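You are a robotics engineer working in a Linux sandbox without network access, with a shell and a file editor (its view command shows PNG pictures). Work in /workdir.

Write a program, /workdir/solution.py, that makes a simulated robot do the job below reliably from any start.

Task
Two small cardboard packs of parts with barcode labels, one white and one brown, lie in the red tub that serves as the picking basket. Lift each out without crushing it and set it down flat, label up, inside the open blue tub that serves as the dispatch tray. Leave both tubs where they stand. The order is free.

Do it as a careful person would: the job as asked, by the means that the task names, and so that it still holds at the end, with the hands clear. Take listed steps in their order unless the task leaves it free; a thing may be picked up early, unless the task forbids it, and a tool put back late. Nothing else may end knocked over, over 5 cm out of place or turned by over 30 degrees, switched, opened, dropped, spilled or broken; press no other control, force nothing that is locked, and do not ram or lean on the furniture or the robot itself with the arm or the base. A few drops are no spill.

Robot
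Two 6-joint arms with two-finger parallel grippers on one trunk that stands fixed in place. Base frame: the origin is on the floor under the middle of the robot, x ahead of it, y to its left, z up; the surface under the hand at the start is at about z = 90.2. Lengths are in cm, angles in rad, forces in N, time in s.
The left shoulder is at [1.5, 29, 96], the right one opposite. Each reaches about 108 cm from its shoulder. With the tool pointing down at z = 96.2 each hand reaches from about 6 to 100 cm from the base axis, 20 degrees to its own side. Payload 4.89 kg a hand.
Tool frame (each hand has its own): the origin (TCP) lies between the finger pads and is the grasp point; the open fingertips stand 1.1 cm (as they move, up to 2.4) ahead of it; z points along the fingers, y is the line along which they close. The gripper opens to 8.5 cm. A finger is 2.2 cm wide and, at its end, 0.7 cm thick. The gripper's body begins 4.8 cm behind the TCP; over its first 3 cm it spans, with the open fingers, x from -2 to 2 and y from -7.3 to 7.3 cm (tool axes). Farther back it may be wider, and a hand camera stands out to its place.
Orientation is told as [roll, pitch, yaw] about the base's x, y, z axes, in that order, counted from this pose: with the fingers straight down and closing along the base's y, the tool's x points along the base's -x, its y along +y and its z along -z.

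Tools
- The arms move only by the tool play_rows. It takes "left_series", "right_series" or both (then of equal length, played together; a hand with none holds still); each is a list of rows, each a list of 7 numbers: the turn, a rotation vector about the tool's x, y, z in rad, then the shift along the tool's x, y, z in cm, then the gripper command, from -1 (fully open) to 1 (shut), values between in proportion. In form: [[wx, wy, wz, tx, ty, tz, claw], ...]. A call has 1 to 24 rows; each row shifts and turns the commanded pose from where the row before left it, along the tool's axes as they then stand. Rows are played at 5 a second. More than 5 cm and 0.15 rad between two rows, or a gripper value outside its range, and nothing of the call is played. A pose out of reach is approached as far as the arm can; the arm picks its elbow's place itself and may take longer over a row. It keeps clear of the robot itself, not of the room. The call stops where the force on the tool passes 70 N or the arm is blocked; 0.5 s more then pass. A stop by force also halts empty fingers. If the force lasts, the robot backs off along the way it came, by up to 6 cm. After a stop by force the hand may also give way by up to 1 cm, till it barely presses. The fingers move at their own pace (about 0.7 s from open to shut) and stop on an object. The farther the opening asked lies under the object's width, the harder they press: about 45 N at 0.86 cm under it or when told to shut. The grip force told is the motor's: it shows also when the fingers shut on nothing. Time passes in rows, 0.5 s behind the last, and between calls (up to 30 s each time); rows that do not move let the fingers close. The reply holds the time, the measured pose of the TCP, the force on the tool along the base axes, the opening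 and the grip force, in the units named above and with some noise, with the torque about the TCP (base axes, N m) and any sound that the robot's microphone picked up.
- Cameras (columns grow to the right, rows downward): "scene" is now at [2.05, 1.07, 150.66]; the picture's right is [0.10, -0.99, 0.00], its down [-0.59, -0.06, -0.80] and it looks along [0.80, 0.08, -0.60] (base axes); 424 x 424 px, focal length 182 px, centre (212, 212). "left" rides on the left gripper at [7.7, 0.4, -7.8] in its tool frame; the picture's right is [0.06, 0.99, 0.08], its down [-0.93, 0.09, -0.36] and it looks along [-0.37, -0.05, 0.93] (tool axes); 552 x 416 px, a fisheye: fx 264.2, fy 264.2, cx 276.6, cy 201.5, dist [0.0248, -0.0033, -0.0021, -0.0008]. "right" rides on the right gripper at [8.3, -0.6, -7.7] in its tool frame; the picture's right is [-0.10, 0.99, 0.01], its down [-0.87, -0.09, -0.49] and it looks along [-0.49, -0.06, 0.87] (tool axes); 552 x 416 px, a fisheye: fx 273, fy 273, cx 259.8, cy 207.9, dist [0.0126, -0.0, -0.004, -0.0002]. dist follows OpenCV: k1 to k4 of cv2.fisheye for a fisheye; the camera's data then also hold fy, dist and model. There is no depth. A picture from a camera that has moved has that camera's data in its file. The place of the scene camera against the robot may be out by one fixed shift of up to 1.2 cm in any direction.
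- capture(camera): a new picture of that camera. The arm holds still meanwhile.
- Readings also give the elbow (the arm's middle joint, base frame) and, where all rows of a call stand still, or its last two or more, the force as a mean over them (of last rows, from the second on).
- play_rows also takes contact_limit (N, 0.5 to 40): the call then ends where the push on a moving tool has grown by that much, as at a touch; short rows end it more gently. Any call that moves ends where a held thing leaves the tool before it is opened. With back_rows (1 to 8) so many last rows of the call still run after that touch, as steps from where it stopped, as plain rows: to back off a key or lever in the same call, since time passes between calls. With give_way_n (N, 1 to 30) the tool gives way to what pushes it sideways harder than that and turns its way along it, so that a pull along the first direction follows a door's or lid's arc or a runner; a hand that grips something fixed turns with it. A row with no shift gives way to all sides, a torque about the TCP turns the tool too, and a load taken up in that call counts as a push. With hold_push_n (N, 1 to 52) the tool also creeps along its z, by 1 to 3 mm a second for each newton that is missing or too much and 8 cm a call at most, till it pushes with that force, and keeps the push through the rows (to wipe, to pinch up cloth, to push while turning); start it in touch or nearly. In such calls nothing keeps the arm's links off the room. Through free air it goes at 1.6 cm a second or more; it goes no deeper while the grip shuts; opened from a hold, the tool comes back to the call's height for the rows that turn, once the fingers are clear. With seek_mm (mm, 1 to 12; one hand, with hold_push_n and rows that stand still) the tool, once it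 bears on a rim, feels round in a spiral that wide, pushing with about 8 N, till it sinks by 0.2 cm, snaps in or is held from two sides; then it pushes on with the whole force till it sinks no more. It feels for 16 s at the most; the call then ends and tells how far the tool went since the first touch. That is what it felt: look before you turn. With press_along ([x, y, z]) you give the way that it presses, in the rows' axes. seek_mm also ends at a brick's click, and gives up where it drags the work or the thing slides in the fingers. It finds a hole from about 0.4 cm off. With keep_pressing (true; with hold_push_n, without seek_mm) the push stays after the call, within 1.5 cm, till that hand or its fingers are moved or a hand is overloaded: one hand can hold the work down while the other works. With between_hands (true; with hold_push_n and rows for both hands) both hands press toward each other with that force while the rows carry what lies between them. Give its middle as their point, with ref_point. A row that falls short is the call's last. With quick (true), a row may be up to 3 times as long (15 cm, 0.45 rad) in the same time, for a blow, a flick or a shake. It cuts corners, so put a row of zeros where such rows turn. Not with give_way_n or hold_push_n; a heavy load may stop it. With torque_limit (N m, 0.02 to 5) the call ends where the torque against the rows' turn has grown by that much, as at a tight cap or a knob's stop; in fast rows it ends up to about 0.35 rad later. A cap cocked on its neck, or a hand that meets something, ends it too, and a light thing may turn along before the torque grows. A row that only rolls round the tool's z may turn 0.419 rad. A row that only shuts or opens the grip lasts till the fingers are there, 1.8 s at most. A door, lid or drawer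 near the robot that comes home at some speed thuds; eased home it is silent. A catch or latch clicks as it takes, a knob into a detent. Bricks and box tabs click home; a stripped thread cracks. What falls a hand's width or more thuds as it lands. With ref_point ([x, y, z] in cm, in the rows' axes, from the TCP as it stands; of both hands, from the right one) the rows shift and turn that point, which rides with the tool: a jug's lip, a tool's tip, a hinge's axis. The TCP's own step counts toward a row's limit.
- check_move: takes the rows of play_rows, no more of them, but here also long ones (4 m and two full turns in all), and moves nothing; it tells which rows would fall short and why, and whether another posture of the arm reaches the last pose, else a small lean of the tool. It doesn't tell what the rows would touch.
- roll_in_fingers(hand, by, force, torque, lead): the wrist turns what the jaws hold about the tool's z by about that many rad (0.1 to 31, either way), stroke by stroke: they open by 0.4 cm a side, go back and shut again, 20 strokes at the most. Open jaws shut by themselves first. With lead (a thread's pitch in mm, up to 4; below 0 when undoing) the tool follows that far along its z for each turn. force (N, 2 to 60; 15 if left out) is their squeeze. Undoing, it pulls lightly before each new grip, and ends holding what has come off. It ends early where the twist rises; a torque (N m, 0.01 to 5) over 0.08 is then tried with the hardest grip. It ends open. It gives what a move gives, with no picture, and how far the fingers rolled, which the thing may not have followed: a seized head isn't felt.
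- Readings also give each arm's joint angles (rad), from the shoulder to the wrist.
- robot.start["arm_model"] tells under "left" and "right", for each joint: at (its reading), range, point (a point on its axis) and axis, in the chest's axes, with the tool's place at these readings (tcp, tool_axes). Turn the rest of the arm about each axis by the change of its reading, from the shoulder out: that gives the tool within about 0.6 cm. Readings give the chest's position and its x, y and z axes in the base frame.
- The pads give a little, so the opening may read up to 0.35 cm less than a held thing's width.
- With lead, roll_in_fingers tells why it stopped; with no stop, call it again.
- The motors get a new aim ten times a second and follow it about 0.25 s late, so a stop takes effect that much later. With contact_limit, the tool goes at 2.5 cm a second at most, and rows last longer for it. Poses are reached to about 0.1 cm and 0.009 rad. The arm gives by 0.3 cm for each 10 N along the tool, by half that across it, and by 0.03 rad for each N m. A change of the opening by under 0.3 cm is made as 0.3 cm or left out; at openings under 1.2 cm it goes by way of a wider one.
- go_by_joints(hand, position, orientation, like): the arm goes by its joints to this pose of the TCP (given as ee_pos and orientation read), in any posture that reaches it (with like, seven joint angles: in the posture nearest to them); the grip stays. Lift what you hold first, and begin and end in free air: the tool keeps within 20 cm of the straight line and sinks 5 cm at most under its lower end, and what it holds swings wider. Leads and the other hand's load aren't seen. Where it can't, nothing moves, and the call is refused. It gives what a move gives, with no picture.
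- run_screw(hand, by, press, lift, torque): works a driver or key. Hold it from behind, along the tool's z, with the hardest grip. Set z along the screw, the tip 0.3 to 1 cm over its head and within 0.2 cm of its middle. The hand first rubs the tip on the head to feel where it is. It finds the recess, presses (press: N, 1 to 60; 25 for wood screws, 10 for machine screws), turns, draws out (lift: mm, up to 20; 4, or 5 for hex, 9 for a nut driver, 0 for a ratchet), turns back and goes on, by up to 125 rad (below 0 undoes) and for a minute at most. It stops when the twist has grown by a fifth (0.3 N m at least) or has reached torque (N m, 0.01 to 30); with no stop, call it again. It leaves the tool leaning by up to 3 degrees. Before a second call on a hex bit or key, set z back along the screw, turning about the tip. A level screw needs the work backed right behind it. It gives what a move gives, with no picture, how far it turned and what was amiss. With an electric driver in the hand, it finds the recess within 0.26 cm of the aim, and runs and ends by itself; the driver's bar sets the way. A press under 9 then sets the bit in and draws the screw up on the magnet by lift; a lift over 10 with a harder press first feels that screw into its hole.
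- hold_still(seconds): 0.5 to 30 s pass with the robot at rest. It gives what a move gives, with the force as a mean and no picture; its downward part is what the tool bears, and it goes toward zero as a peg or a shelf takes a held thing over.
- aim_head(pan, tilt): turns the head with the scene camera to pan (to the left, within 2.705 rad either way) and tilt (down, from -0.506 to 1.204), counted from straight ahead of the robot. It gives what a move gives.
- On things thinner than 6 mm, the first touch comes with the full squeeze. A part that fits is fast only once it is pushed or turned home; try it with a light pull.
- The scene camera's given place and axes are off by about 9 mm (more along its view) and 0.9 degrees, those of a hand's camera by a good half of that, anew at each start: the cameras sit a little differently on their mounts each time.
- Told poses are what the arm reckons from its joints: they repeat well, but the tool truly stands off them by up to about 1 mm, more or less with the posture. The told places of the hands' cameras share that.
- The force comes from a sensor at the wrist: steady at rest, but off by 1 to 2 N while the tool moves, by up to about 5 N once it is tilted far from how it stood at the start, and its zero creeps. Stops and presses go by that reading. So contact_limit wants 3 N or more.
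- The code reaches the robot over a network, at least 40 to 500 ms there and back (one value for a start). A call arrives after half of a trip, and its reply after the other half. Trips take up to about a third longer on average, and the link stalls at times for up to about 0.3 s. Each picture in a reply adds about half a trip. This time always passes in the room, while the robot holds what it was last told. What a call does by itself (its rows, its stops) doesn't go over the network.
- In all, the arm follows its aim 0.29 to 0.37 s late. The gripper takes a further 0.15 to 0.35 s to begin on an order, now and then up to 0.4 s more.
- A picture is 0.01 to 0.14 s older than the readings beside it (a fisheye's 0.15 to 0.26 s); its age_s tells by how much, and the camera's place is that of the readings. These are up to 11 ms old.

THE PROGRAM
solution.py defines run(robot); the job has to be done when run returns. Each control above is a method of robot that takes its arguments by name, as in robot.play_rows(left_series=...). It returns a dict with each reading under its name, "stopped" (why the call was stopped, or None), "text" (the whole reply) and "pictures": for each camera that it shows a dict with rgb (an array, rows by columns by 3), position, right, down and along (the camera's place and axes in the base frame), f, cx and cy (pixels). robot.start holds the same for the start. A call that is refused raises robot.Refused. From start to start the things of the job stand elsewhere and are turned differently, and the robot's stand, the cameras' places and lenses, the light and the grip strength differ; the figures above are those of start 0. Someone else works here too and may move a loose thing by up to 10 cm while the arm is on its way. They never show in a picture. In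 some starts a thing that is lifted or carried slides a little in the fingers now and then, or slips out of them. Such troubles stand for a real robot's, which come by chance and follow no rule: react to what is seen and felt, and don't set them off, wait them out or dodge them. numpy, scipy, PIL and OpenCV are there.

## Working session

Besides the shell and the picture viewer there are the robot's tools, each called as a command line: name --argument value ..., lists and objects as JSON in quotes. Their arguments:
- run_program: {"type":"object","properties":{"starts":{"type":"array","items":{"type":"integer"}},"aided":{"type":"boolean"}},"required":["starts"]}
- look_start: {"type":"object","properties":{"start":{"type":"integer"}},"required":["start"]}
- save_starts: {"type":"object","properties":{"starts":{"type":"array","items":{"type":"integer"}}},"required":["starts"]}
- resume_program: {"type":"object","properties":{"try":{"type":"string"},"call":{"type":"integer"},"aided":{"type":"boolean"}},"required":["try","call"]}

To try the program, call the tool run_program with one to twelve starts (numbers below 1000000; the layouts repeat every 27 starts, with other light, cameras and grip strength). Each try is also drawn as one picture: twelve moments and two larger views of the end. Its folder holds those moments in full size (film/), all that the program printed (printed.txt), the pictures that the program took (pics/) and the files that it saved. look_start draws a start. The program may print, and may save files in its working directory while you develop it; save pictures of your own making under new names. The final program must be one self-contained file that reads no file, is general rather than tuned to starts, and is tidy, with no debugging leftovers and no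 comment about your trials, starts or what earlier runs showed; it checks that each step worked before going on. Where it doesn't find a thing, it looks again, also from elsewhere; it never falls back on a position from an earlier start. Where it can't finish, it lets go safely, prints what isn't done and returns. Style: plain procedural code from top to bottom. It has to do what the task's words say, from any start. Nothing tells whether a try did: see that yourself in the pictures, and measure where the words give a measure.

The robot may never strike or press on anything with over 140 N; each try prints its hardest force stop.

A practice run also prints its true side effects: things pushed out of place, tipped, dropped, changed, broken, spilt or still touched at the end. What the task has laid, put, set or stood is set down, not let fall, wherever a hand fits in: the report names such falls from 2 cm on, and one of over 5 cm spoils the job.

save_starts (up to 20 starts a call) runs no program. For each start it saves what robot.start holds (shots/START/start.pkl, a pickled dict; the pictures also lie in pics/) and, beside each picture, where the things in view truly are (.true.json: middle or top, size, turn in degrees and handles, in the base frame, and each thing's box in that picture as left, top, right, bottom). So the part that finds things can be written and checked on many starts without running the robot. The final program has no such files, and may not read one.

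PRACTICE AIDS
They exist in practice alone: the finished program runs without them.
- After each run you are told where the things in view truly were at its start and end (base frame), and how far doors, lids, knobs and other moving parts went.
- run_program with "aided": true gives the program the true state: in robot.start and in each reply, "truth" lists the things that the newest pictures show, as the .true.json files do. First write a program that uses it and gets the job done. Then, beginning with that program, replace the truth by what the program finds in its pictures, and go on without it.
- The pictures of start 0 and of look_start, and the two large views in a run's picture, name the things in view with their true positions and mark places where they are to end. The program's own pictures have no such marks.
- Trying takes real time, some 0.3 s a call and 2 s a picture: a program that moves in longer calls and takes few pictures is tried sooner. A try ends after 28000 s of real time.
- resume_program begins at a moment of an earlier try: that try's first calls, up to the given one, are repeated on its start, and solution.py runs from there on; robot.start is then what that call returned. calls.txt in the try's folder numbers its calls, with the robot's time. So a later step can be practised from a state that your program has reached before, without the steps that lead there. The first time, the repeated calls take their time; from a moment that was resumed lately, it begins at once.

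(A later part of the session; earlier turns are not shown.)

View /workdir/pics/m0.png

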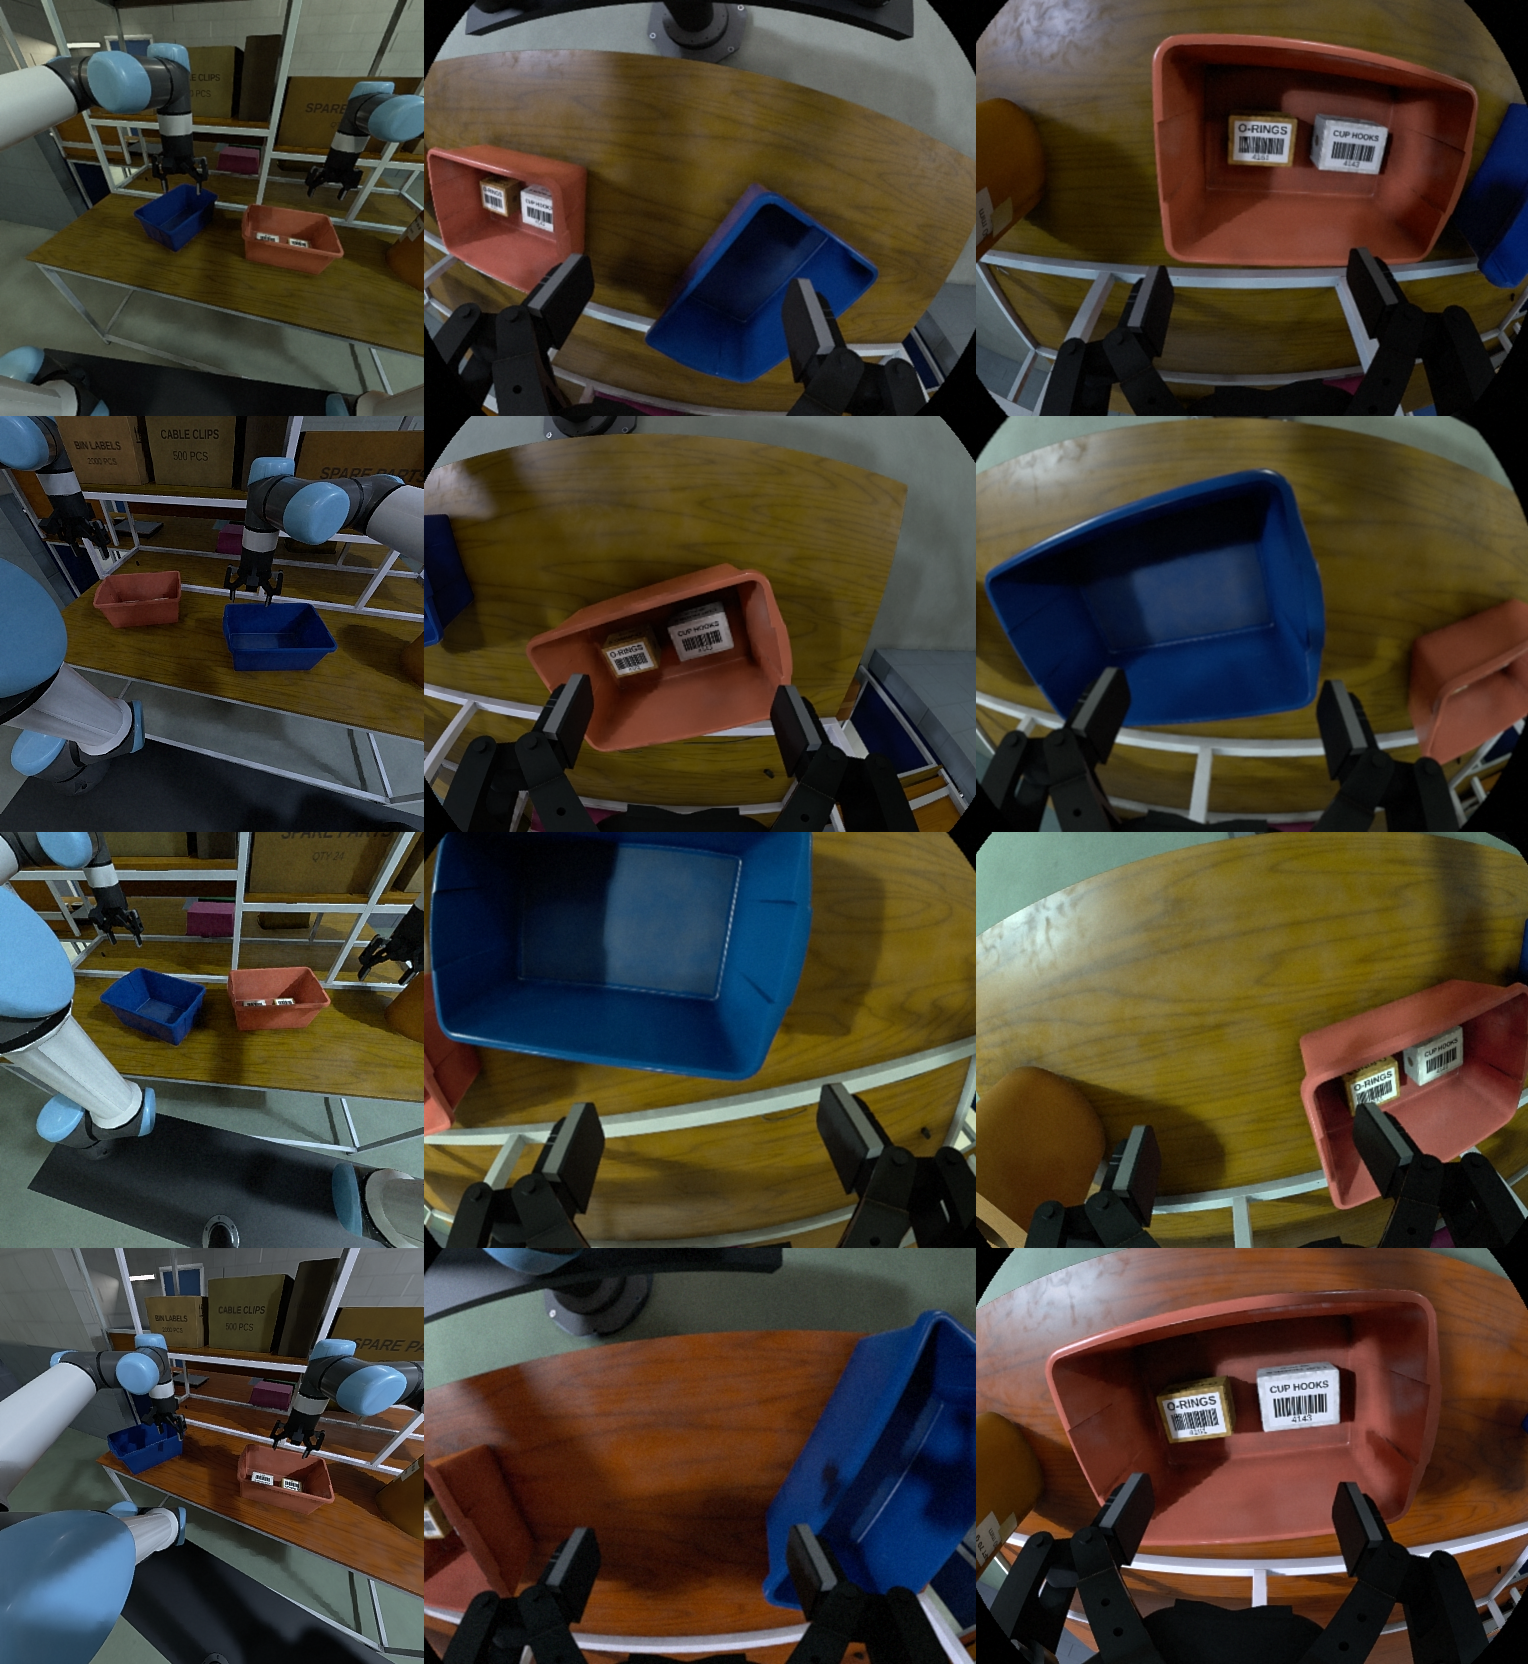

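View /workdir/pics/m4.png

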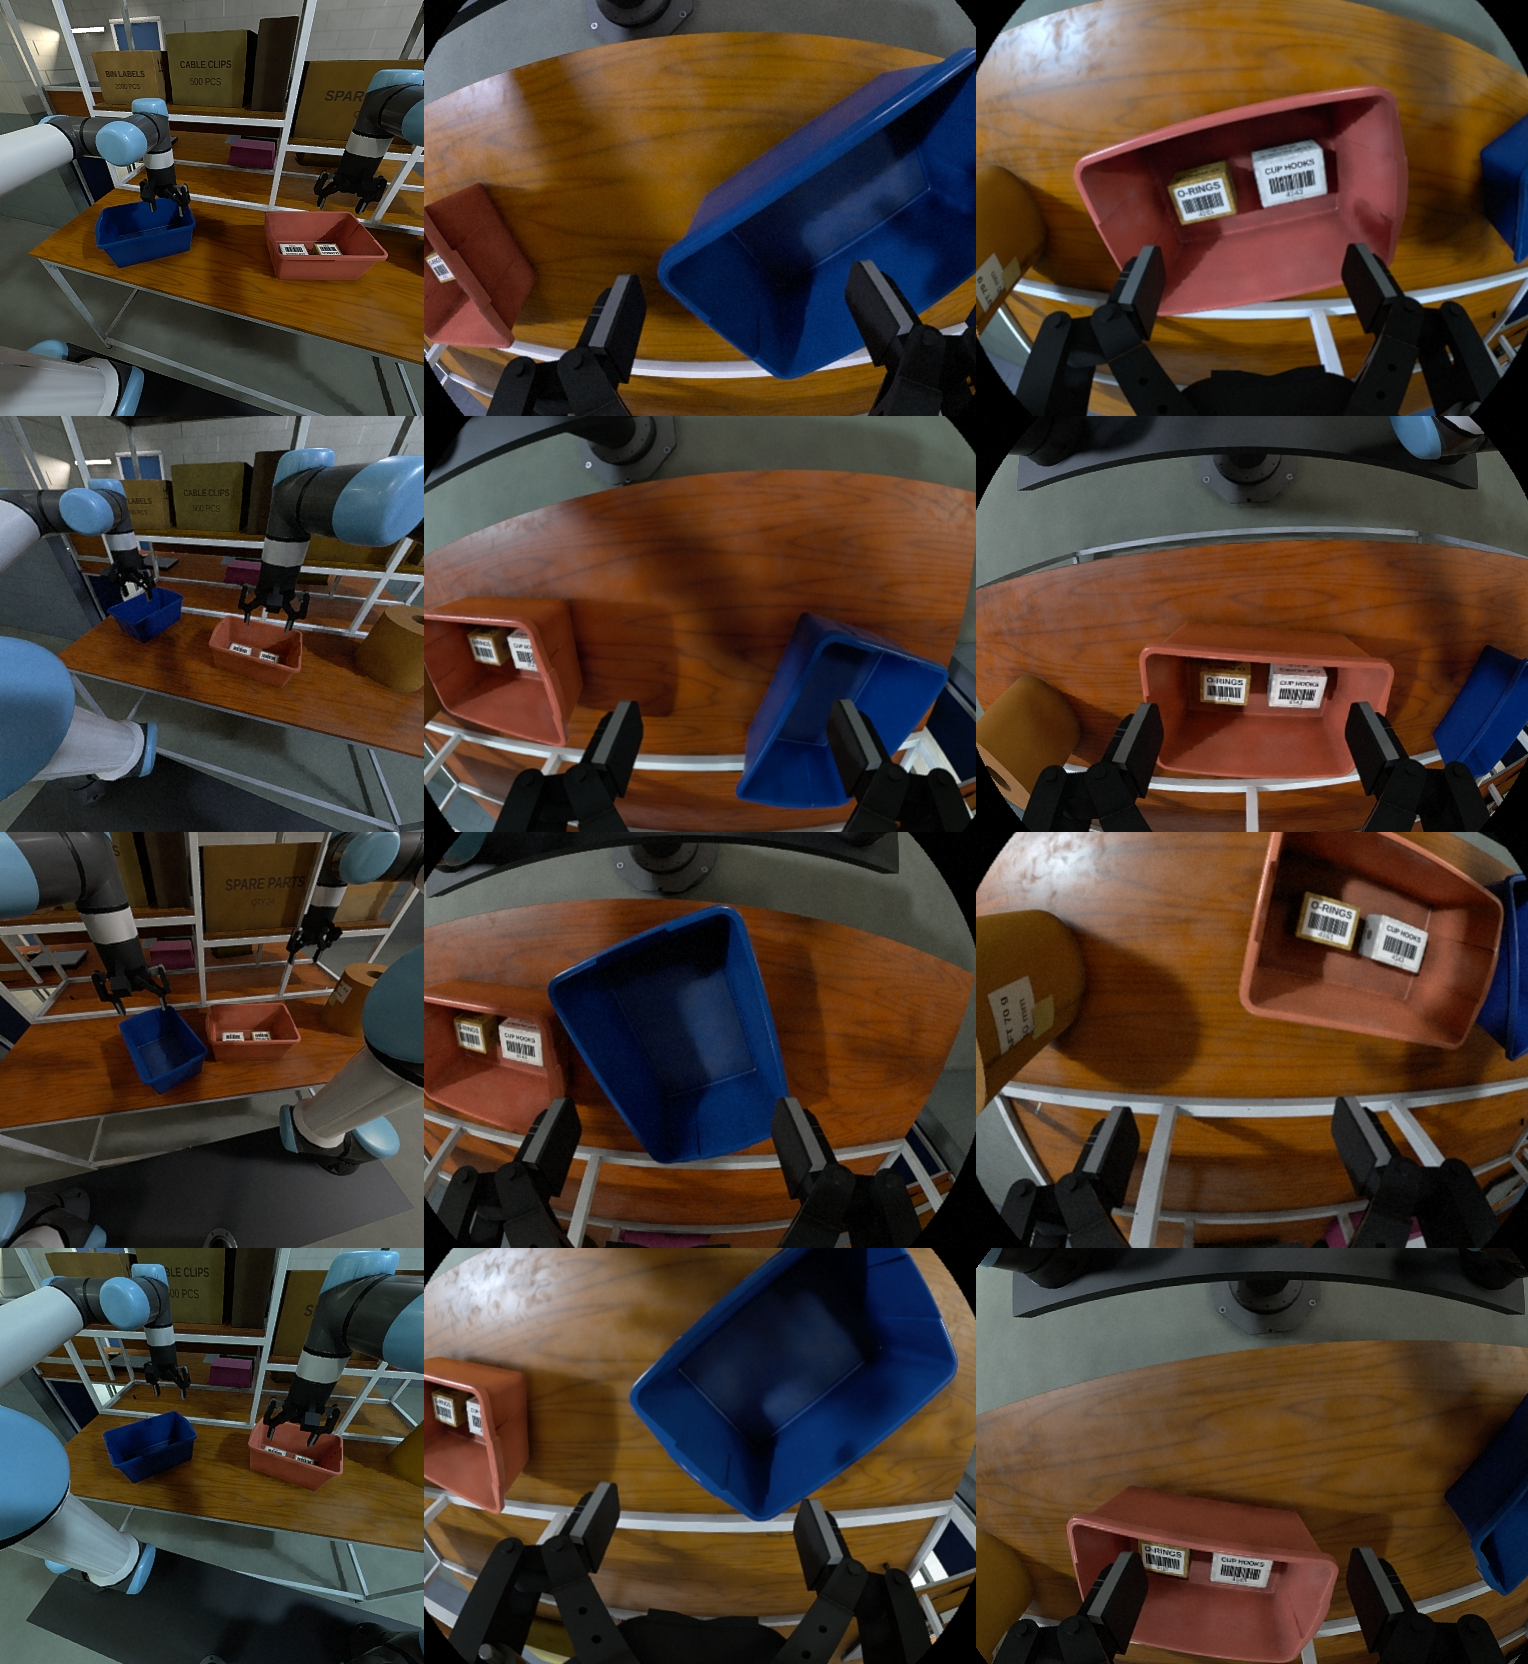

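View /workdir/pics/m8.png

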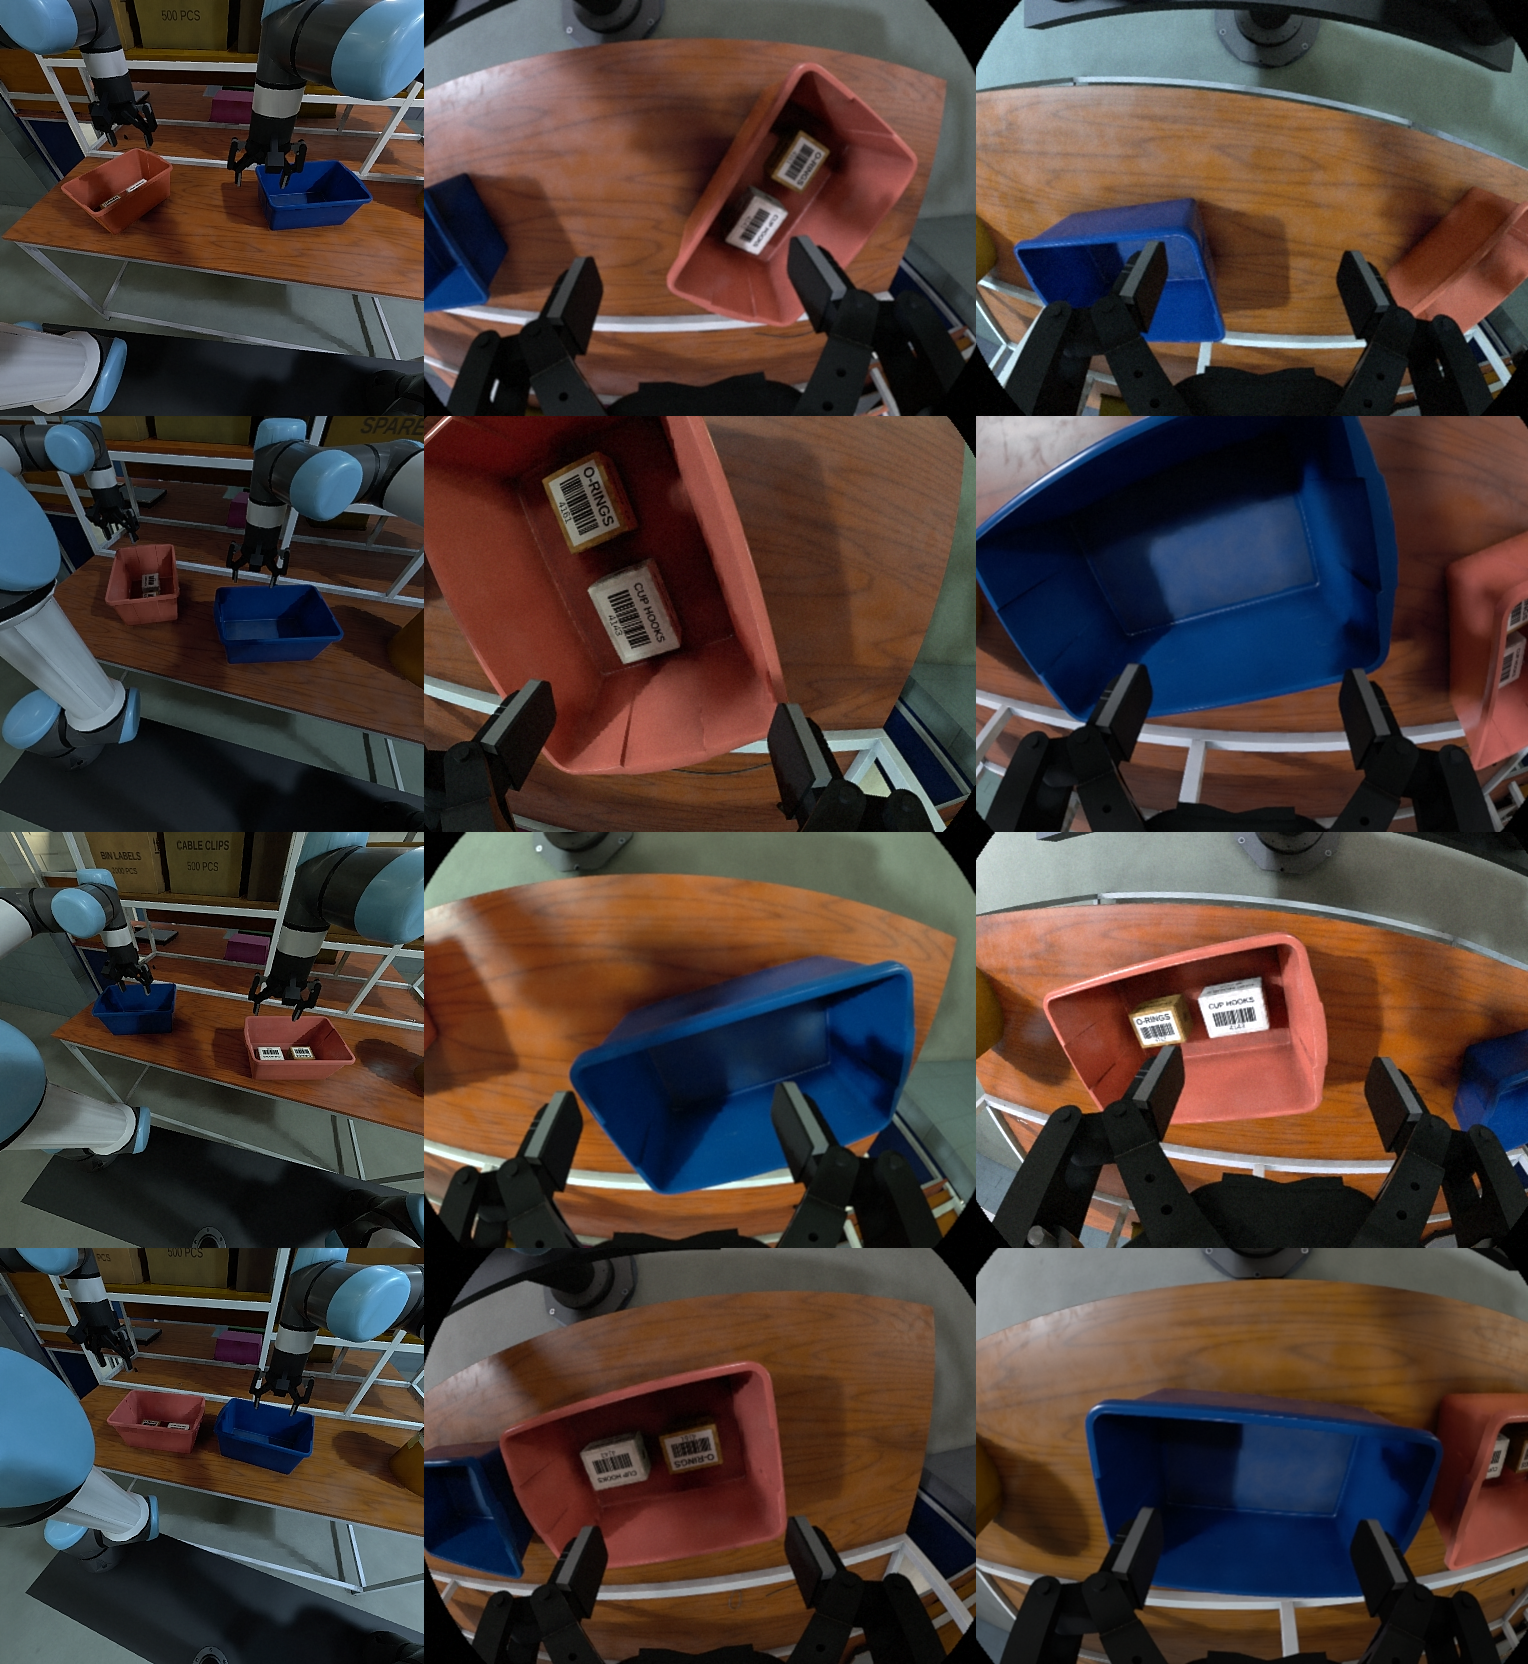

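```bash
mkdir -p /workdir/dev; cd /workdir; cat > solution.py <<'EOF'
import numpy as np, pickle, time
from scipy.spatial.transform import Rotation as Rot
DOWN=np.diag([-1.,1,-1])
S={}
def note(r):
    S['r']=r; return r
def pose(h):
    r=S['r']; return np.array(r[h+'_ee_pos']), Rot.from_euler('xyz',r[h+'_orientation']).as_matrix()@DOWN
def Rz(y,lean=0): return Rot.from_euler('z',y).as_matrix()@DOWN@Rot.from_euler('y',lean).as_matrix()
def claw(w): return float(np.clip(1-2*w/8.5,-1,1))
def move(robot,h,p,R,w,step=4,**kw):
    p0,R0=pose(h); p=np.array(p,float)
    rv=Rot.from_matrix(R0.T@R).as_rotvec()
    n=int(max(1,np.ceil(np.linalg.norm(p-p0)/step),np.ceil(np.linalg.norm(rv)/0.14)))
    rows=[]
    for k in range(n):
        Rk=R0@Rot.from_rotvec(rv*k/n).as_matrix()
        rows.append([*map(float,rv/n),*map(float,Rk.T@(p-p0)/n),claw(w)])
    for k in range(0,n,24):
        r=note(robot.play_rows(**{h+'_series':rows[k:k+24]},**kw))
        if r['stopped']: break
    print('move',h,np.round(p,2),'->',r[h+'_ee_pos'],r[h+'_orientation'],'F',r[h+'_contact_force'],'w',r[h+'_gripper_width'],r[h+'_gripper_force'],'t',r['t'],r['stopped'],list(r['pictures']),r[h+'_joint angles'])
    return r
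def snap(robot,c):
    r=robot.capture(camera=c)
    S.setdefault('log',[]).append((c,r,S['r']))
    pickle.dump(S['log'],open('log.pkl','wb'))
    return r
def run(robot):
    note(robot.start)
    T=robot.start['truth']; print(T)
    w=[t for t in T if t['name'].startswith('cup')][0]
    b=[t for t in T if t['name'].startswith('o-r')][0]
    g=[t for t in T if t['name'].startswith('tub blue')][0]
    move(robot,'right',[35,-58,126],Rz(0),8.5)
    r=move(robot,'left',[35,60,126],Rz(0),8.5)
    print(r['text'])
    r=robot.aim_head(pan=0.2,tilt=0.8); print(r['text'], list(r['pictures']))
    r=snap(robot,'scene'); print(r['text'], list(r))
    h='left'
    c=(np.array(w['centre'])+b['centre'])/2
    move(robot,h,[c[0]+3,c[1],122],Rz(0),8.5); snap(robot,h)
    for i,(t,wd) in enumerate([(w,6.5),(b,6.0)]):
        p=np.array(t['centre']); d=c-p
        yaw=np.arctan2(-d[1],-d[0])
        move(robot,h,[p[0],p[1],112],Rz(0),8.5)
        move(robot,h,[p[0],p[1],112],Rz(yaw),8.5); snap(robot,h); snap(robot,'scene')
        z=t['foot_top_z'][0]+3
        move(robot,h,[p[0],p[1],z+7],Rz(yaw),8.5); snap(robot,h)
        move(robot,h,[p[0],p[1],z],Rz(yaw),8.5,step=1,contact_limit=5); snap(robot,h)
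        for ww in [7.6,wd+0.45,wd+0.1,wd-0.25]:
            r=note(robot.play_rows(left_series=[[0,0,0,0,0,0,claw(ww)]]*3))
            print(ww,r['left_gripper_width'],r['left_gripper_force'],r['left_contact_force'],r['t'])
        snap(robot,h)
        move(robot,h,[p[0],p[1],z+3],Rz(yaw),ww,step=1)
        r=note(robot.hold_still(seconds=1)); print(r['text'])
        move(robot,h,[p[0],p[1],112],Rz(yaw),ww,step=3); snap(robot,h)
        a=np.radians(g['yaw']); u=np.array([np.cos(a),np.sin(a),0])
        if u@[np.cos(yaw),np.sin(yaw),0]<0: u=-u
        q=np.array(g['top'])+5.6*u; y2=np.arctan2(u[1],u[0])
        move(robot,h,[q[0],q[1],112],Rz(y2),ww); snap(robot,h)
        move(robot,h,[q[0],q[1],z+2],Rz(y2),ww,step=3)
        r=move(robot,h,[q[0],q[1],z-1],Rz(y2),ww,step=0.2,contact_limit=4); print(r['text'])
        r=note(robot.play_rows(left_series=[[0,0,0,0,0,0,claw(8.2)]]*3))
        move(robot,h,[q[0],q[1],112],Rz(y2),8.2,step=3); snap(robot,h)
        move(robot,h,[q[0],q[1],118],Rz(0),8.5); snap(robot,h)
EOF
```

```text
(no output)
```

run_program --starts '[4]' --aided true

```text
start 4: the program ran to its end; ended at 88 s after 58 calls; force stops 0; side effects: none; picture: runs/002_start4/film.png
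truly, at the start (base frame, cm): o-rings box middle [61.0, -22.9, 93.1], turned 104.0 degrees; tub blue top [53.2, 42.8, 90.6], turned 124.0 degrees; cup hooks box middle [58.2, -11.2, 92.9], turned 104.0 degrees; storage tub middle [52.9, 43.2, 97.4], turned 124.0 degrees; storage tub middle [59.5, -16.5, 97.4], turned 104.0 degrees
truly, at the end (base frame, cm): o-rings box middle [56.4, 38.0, 93.1], turned 124.0 degrees; tub blue top [53.2, 42.8, 90.6], turned 124.0 degrees; cup hooks box middle [56.0, -10.6, 92.9], turned 104.0 degrees; storage tub middle [52.9, 43.2, 97.4], turned 124.0 degrees; kraft paper roll middle [66.8, -66.8, 102.3], turned 128.0 degrees
ist_torque: [-0.04, -0.02, 0.0]
right_gripper_width: 8.53
right_gripper_force: 0.1
right_joint angles: [-0.922, -0.389, 0.0, 1.573, 1.183, 1.571, -0.922]
right_elbow: [-3.21, -28.68, 135.29]
chest position: [0.01, 0.01, 96.0]
chest axes: [[1.0, 0.0, 0.0], [0.0, 1.0, 0.0], [0.0, 0.0, 1.0]]
head pan, tilt: [0.201, 0.798]
move left [ 61.  -22.9 112. ] -> [60.95, -22.74, 106.84] [0.0, -0.003, -1.339] F [0.2, 0.2, -1.0] w 5.97 6.0 t 73.5 None [] [0.709, 1.115, 0.0, 0.024, 1.143, 1.569, -0.63]
move left [ 56.33  38.16 112.  ] -> [56.19, 38.15, 111.88] [-0.002, 0.0, -0.976] F [-0.2, -0.3, -0.6] w 5.97 6.3 t 77.7 None [] [-0.194, -0.014, 0.0, 1.646, 1.63, 1.569, -1.169]
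move left [56.33 38.16 95.6 ] -> [56.32, 38.14, 95.59] [-0.002, 0.002, -0.977] F [0.0, 0.2, -0.5] w 5.97 5.5 t 80.0 None [] [-0.192, 0.098, 0.0, 1.963, 2.059, 1.573, -1.168]
move left [56.33 38.16 92.6 ] -> [56.32, 38.17, 95.16] [-0.002, 0.002, -0.976] F [0.1, 0.1, -0.3] w 5.97 6.1 t 81.5 stopped in row 5 (left hand): the force on the tool changed by as much as was asked; the commanded pose now lies on the row's line, as far along as the tool got [] [-0.192, 0.103, 0.0, 1.97, 2.072, 1.573, -1.168]
t: 81.5
left_ee_pos: [56.32, 38.17, 95.16]
left_orientation: [-0.002, 0.002, -0.976]
left_contact_force: [0.1, 0.1, -0.3]
left_wrist_torque: [0.0, 0.0, 0.01]
left_gripper_width: 5.97
left_gripper_force: 6.1
left_joint angles: [-0.192, 0.103, 0.0, 1.97, 2.072, 1.573, -1.168]
left_elbow: [10.39, 42.1, 138.32]
right_ee_pos: [34.9, -57.95, 125.95]
right_orientation: [0.0, 0.0, 0.0]
right_contact_force: [-0.1, 0.1, 0.3]
right_wrist_torque: [-0.02, -0.02, 0.0]
right_gripper_width: 8.53
right_gripper_force: 0.1
right_joint angles: [-0.922, -0.389, 0.0, 1.573, 1.183, 1.571, -0.922]
right_elbow: [-3.21, -28.68, 135.29]
left joints allow a turn about the tool's z of: [1.745, -4.189]
chest position: [0.01, 0.01, 96.0]
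chest axes: [[1.0, 0.0, 0.0], [0.0, 1.0, 0.0], [0.0, 0.0, 1.0]]
head pan, tilt: [0.201, 0.798]
stopped in row 5 (left hand): the force on the tool changed by as much as was asked; the commanded pose now lies on the row's line, as far along as the tool got
move left [ 56.33  38.16 112.  ] -> [56.33, 38.14, 112.09] [0.003, 0.0, -0.976] F [0.0, 0.2, -0.2] w 8.21 0.0 t 85.2 None [] [-0.192, -0.012, 0.0, 1.641, 1.63, 1.573, -1.169]
move left [ 56.33  38.16 118.  ] -> [56.28, 38.17, 117.96] [0.0, -0.003, -0.005] F [-0.3, 0.3, -0.2] w 8.53 0.0 t 87.5 None [] [-0.194, -0.012, 0.0, 1.491, 1.482, 1.569, -0.199]
```

```bash
cd /workdir; ls runs/002_start4 runs/002_start4/*/; grep -v -E '^(left|right|chest|head|t:)' runs/002_start4/printed.txt | cut -c1-330; cat runs/002_start4/calls.txt | head -20
```

```text
runs/002_start4:
calls.txt
film
film.png
log.pkl
pics
printed.txt
solution.py

runs/002_start4/film/:
00_0s.png
01_6s.png
02_13s.png
03_17s.png
04_28s.png
05_37s.png
06_51s.png
07_56s.png
08_63s.png
09_69s.png
10_83s.png
11_88s.png

runs/002_start4/pics/:
000_left.json
000_left.png
000_right.json
000_right.png
000_scene.json
000_scene.png
005_scene.json
005_scene.png
007_left.json
007_left.png
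011_left.json
011_left.png
012_scene.json
012_scene.png
014_left.json
014_left.png
016_left.json
016_left.png
023_left.json
023_left.png
027_left.json
027_left.png
030_left.json
030_left.png
036_left.json
036_left.png
039_left.json
039_left.png
043_left.json
043_left.png
044_scene.json
044_scene.png
046_left.json
046_left.png
049_left.json
049_left.png
055_left.json
055_left.png
059_left.json
059_left.png
062_left.json
062_left.png
068_left.json
068_left.png
070_left.json
070_left.png
[{'name': 'o-rings box', 'centre': [61.0, -22.9, 93.1], 'size': [8.0, 6.0, 5.0], 'yaw': 104.0, 'tilt': 0, 'foot_top_z': [90.6, 95.6]}, {'name': 'tub blue', 'top': [53.2, 42.8, 90.6], 'size': [26.2, 17.4], 'yaw': 124.0}, {'name': 'cup hooks box', 'centre': [58.2, -11.2, 92.9], 'size': [9.0, 6.5, 4.5], 'yaw': 104.0, 'tilt': 0, 'fo
move right [ 35. -58. 126.] -> [34.95, -57.94, 125.96] [0.002, -0.002, 0.0] F [-0.1, 0.3, 0.1] w 8.53 0.1 t 3.1 None [] [-0.923, -0.389, 0.0, 1.571, 1.182, 1.569, -0.922]
move left [ 35.  60. 126.] -> [35.02, 59.99, 125.96] [0.0, 0.0, -0.002] F [-0.3, 0.1, -0.3] w 8.53 0.0 t 5.7 None [] [-0.958, -0.363, 0.0, 1.557, 1.194, 1.571, -0.96]
taken ['stopped', 'text', 'taken', 'truth', 'pictures']
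move left [ 62.6  -17.05 122.  ] -> [60.37, -10.55, 122.25] [0.0, -0.005, 0.005] F [0.0, 0.6, 0.1] w 8.53 0.0 t 11.8 None [] [0.59, 0.897, 0.0, 0.019, 0.922, 1.574, 0.595]
move left [ 58.2 -11.2 112. ] -> [58.22, -11.18, 112.03] [-0.004, 0.0, -0.002] F [-0.2, -0.2, 0.0] w 8.53 0.0 t 13.3 None [] [0.613, 0.611, 0.0, 0.822, 1.435, 1.567, 0.611]
move left [ 58.2 -11.2 112. ] -> [58.19, -11.17, 111.98] [0.003, 0.002, 1.81] F [-0.3, 0.2, -0.2] w 8.53 0.1 t 16.7 None [] [0.613, 0.613, 0.0, 0.819, 1.431, 1.566, 2.421]
move left [ 58.2 -11.2 100.6] -> [58.26, -11.12, 100.64] [-0.005, -0.005, 1.801] F [0.1, 0.1, -0.2] w 8.53 0.0 t 18.4 None [] [0.616, 0.618, 0.0, 1.101, 1.717, 1.578, 2.416]
move left [ 58.2 -11.2  93.6] -> [58.18, -11.14, 96.18] [-0.002, 0.002, 1.808] F [-0.1, 0.0, 1.0] w 8.53 0.3 t 21.4 stopped in row 7 (left hand): the force on the tool changed by as much as was asked; the commanded pose now lies on the row's line, as far along as the tool got [] [0.614, 0.637, 0.0, 1.187, 1.826, 1.571, 2.423]
7.6 7.71 3.4 [-3.0, -0.1, 5.2] 23.2
6.95 7.08 4.3 [-4.3, 0.1, 7.7] 25.0
6.6 6.79 4.7 [-4.2, 0.4, 8.7] 26.7
6.25 6.47 4.5 [-3.7, 0.2, 10.9] 28.4
move left [ 58.2 -11.2  96.6] -> [58.18, -11.23, 96.77] [0.005, 0.0, 1.806] F [-4.9, -0.7, 15.4] w 6.53 6.0 t 29.4 None [] [0.613, 0.639, 0.0, 1.168, 1.803, 1.567, 2.421]
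move left [ 58.2 -11.2 112. ] -> [58.08, -11.2, 111.27] [-0.016, -0.002, 1.81] F [0.0, 0.3, -0.2] w 6.32 0.1 t 32.9 None [] [0.62, 0.604, 0.0, 0.855, 1.468, 1.585, 2.429]
move left [ 50.07  47.44 112.  ] -> [50.05, 47.39, 112.04] [-0.007, 0.005, 2.162] F [0.0, -0.2, 0.0] w 6.32 0.1 t 36.8 None [] [-0.431, -0.168, 0.0, 1.782, 1.623, 1.567, 1.733]
move left [50.07 47.44 95.6 ] -> [50.01, 47.44, 95.6] [0.0, 0.0, 2.162] F [-0.4, -0.1, 0.2] w 6.32 0.1 t 38.8 None [] [-0.431, -0.052, 0.0, 2.119, 2.066, 1.571, 1.733]
move left [50.07 47.44 92.6 ] -> [50.01, 47.51, 92.52] [0.005, -0.002, 2.169] F [0.3, 0.8, -0.3] w 6.32 0.1 t 42.7 None [] [-0.431, -0.005, 0.0, 2.162, 2.152, 1.571, 1.74]
move left [ 50.07  47.44 112.  ] -> [50.01, 47.39, 111.99] [-0.004, 0.0, 2.161] F [0.2, -0.1, -0.4] w 8.21 0.1 t 46.6 None [] [-0.429, -0.164, 0.0, 1.78, 1.62, 1.571, 1.731]
move left [ 50.07  47.44 118.  ] -> [50.09, 47.38, 118.14] [-0.002, 0.002, -0.002] F [0.0, 0.1, -0.1] w 8.53 0.0 t 50.6 None [] [-0.428, -0.155, 0.0, 1.614, 1.457, 1.571, -0.429]
move left [ 61.  -22.9 112. ] -> [60.72, -19.36, 112.03] [-0.002, -0.004, 0.009] F [0.3, 0.3, 0.2] w 8.53 0.1 t 55.1 None [] [0.679, 1.019, 0.0, 0.077, 1.1, 1.573, 0.688]
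move left [ 61.  -22.9 112. ] -> [60.63, -19.72, 111.93] [-0.003, -0.005, -0.195] F [0.1, 0.4, 0.2] w 8.53 0.1 t 56.2 None [] [0.682, 1.049, 0.0, 0.019, 1.073, 1.571, 0.487]
move left [ 61.  -22.9 100.6] -> [61.05, -22.94, 100.55] [-0.002, 0.003, -1.339] F [0.1, 0.1, 0.1] w 8.53 0.0 t 58.9 None [] [0.71, 0.981, 0.0, 0.459, 1.435, 1.573, -0.63]
move left [ 61.  -22.9  93.6] -> [61.03, -22.92, 93.64] [0.007, -0.005, -1.339] F [0.0, 0.3, 0.2] w 8.53 0.0 t 62.5 None [] [0.71, 0.956, 0.0, 0.682, 1.648, 1.573, -0.628]
7.6 7.6 0.1 [-0.2, 0.1, 0.0] 64.3
6.45 6.53 0.4 [0.4, 0.4, 0.4] 66.1
6.1 6.12 0.0 [0.2, 0.3, 0.1] 67.4
5.75 5.97 6.7 [0.0, -0.1, -0.2] 68.8
move left [ 61.  -22.9  96.6] -> [61.0, -22.9, 96.63] [0.002, 0.003, -1.339] F [0.1, 0.2, -1.5] w 5.97 7.1 t 70.2 None [] [0.71, 0.962, 0.0, 0.595, 1.555, 1.573, -0.628]
move left [ 61.  -22.9 112. ] -> [60.95, -22.74, 106.84] [0.0, -0.003, -1.339] F [0.2, 0.2, -1.0] w 5.97 6.0 t 73.5 None [] [0.709, 1.115, 0.0, 0.024, 1.143, 1.569, -0.63]
move left [ 56.33  38.16 112.  ] -> [56.19, 38.15, 111.88] [-0.002, 0.0, -0.976] F [-0.2, -0.3, -0.6] w 5.97 6.3 t 77.7 None [] [-0.194, -0.014, 0.0, 1.646, 1.63, 1.569, -1.169]
move left [56.33 38.16 95.6 ] -> [56.32, 38.14, 95.59] [-0.002, 0.002, -0.977] F [0.0, 0.2, -0.5] w 5.97 5.5 t 80.0 None [] [-0.192, 0.098, 0.0, 1.963, 2.059, 1.573, -1.168]
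move left [56.33 38.16 92.6 ] -> [56.32, 38.17, 95.16] [-0.002, 0.002, -0.976] F [0.1, 0.1, -0.3] w 5.97 6.1 t 81.5 stopped in row 5 (left hand): the force on the tool changed by as much as was asked; the commanded pose now lies on the row's line, as far along as the tool got [] [-0.192, 0.103, 0.0, 1.97, 2.072, 1.573, -1.168]
stopped in row 5 (left hand): the force on the tool changed by as much as was asked; the commanded pose now lies on the row's line, as far along as the tool got
move left [ 56.33  38.16 112.  ] -> [56.33, 38.14, 112.09] [0.003, 0.0, -0.976] F [0.0, 0.2, -0.2] w 8.21 0.0 t 85.2 None [] [-0.192, -0.012, 0.0, 1.641, 1.63, 1.573, -1.169]
move left [ 56.33  38.16 118.  ] -> [56.28, 38.17, 117.96] [0.0, -0.003, -0.005] F [-0.3, 0.3, -0.2] w 8.53 0.0 t 87.5 None [] [-0.194, -0.012, 0.0, 1.491, 1.482, 1.569, -0.199]
1 3.1 s play_rows
2 5.7 s play_rows
3 6.8 s aim_head
4 6.9 s capture
5 11.8 s play_rows
6 11.9 s capture
7 13.3 s play_rows
8 16.7 s play_rows
9 16.7 s capture
10 16.8 s capture
11 18.4 s play_rows
12 18.4 s capture
13 21.4 s play_rows
14 21.5 s capture
15 23.2 s play_rows
16 25.0 s play_rows
17 26.7 s play_rows
18 28.4 s play_rows
19 28.5 s capture
20 29.4 s play_rows
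```

View /workdir/runs/002_start4/film.png

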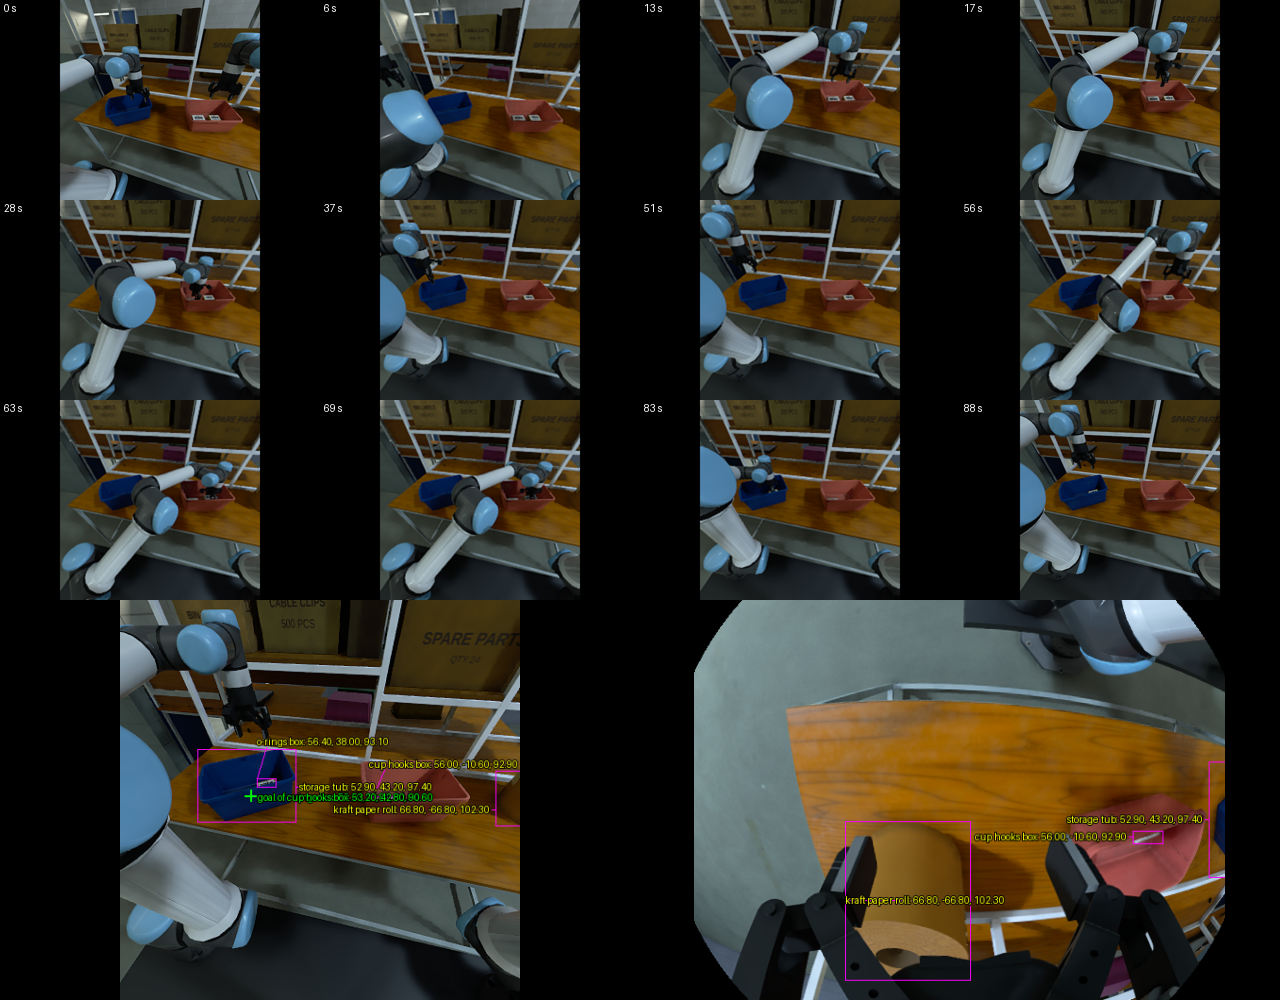

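```bash
cd /workdir; cat > dev/mont.py <<'EOF'
import sys, numpy as np
from PIL import Image, ImageDraw
def mont(files,out,cols=3,scale=1.0):
    ims=[]
    for f in files:
        im=Image.open(f).convert('RGB'); c=Image.new('RGB',(552,424)); c.paste(im,(0,0)); ImageDraw.Draw(c).text((4,4),'/'.join(f.split('/')[-3:]),fill=(255,255,0)); ims.append(c.resize((int(552*scale),int(424*scale)),Image.LANCZOS))
    w,h=ims[0].size; rows=(len(ims)+cols-1)//cols
    M=Image.new('RGB',(w*cols,h*rows))
    for i,im in enumerate(ims): M.paste(im,(i%cols*w,i//cols*h))
    M.save(out)
if __name__=='__main__':
    mont(sys.argv[4:],sys.argv[1],int(sys.argv[2]),float(sys.argv[3]))
EOF
python3 dev/mont.py pics/a.png 3 1 runs/002_start4/pics/{005_scene,007_left,011_left,014_left,016_left,043_left,046_left,049_left,059_left,062_left,068_left,070_left}.png
python3 -c "
import pickle
L=pickle.load(open('runs/002_start4/log.pkl','rb'))
for c,r,s in L: print(c,s['t'],r['taken'],[(t['name'][:5],t.get('centre'),t.get('yaw'),t.get('tilt')) for t in r['truth'] if 'box' in t['name']])
"
```

```text
scene 5.7  [('o-rin', [61.0, -22.9, 93.1], 104.0, 0), ('cup h', [58.2, -11.2, 92.9], 104.0, 0)]
left 11.8  [('o-rin', [61.0, -22.9, 93.1], 104.0, 0), ('cup h', [58.2, -11.2, 92.9], 104.0, 0)]
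left 16.7  [('o-rin', [61.0, -22.9, 93.1], 104.0, 0), ('cup h', [58.2, -11.2, 92.9], 104.0, 0)]
scene 16.7  [('o-rin', [61.0, -22.9, 93.1], 104.0, 0), ('cup h', [58.2, -11.2, 92.9], 104.0, 0)]
left 18.4  [('o-rin', [61.0, -22.9, 93.1], 104.0, 0), ('cup h', [58.2, -11.2, 92.9], 104.0, 0)]
left 21.4  [('o-rin', [61.0, -22.9, 93.1], 104.0, 0), ('cup h', [55.2, -10.7, 92.9], 105.0, 0)]
left 28.4  [('o-rin', [61.5, -22.9, 93.1], 103.0, 0), ('cup h', [55.8, -10.6, 92.9], 104.0, 0)]
left 32.9  [('o-rin', [61.7, -22.8, 93.1], 103.0, 0), ('cup h', [56.0, -10.6, 92.9], 104.0, 0)]
left 36.8  [('o-rin', [61.7, -22.8, 93.1], 103.0, 0), ('cup h', [56.0, -10.6, 92.9], 104.0, 0)]
left 46.6  [('o-rin', [61.7, -22.8, 93.1], 103.0, 0), ('cup h', [56.0, -10.6, 92.9], 104.0, 0)]
left 50.6  [('o-rin', [61.7, -22.8, 93.1], 103.0, 0), ('cup h', [56.0, -10.6, 92.9], 104.0, 0)]
left 56.2  [('o-rin', [61.7, -22.8, 93.1], 103.0, 0), ('cup h', [56.0, -10.6, 92.9], 104.0, 0)]
scene 56.2  [('o-rin', [61.7, -22.8, 93.1], 103.0, 0), ('cup h', [56.0, -10.6, 92.9], 104.0, 0)]
left 58.9  [('o-rin', [61.7, -22.8, 93.1], 103.0, 0), ('cup h', [56.0, -10.6, 92.9], 104.0, 0)]
left 62.5  [('o-rin', [61.7, -22.8, 93.1], 103.0, 0), ('cup h', [56.0, -10.6, 92.9], 104.0, 0)]
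left 68.8  [('o-rin', [61.1, -23.0, 93.1], 104.0, 0), ('cup h', [56.0, -10.6, 92.9], 104.0, 0)]
left 73.5  [('o-rin', [61.1, -22.9, 105.7], 103.0, 1), ('cup h', [56.0, -10.6, 92.9], 104.0, 0)]
left 77.7  [('o-rin', [56.3, 38.0, 110.0], 124.0, 3), ('cup h', [56.0, -10.6, 92.9], 104.0, 0)]
left 85.2  [('o-rin', [56.4, 38.0, 93.1], 124.0, 0), ('cup h', [56.0, -10.6, 92.9], 104.0, 0)]
left 87.5  [('o-rin', [56.4, 38.0, 93.1], 124.0, 0), ('cup h', [56.0, -10.6, 92.9], 104.0, 0)]
```

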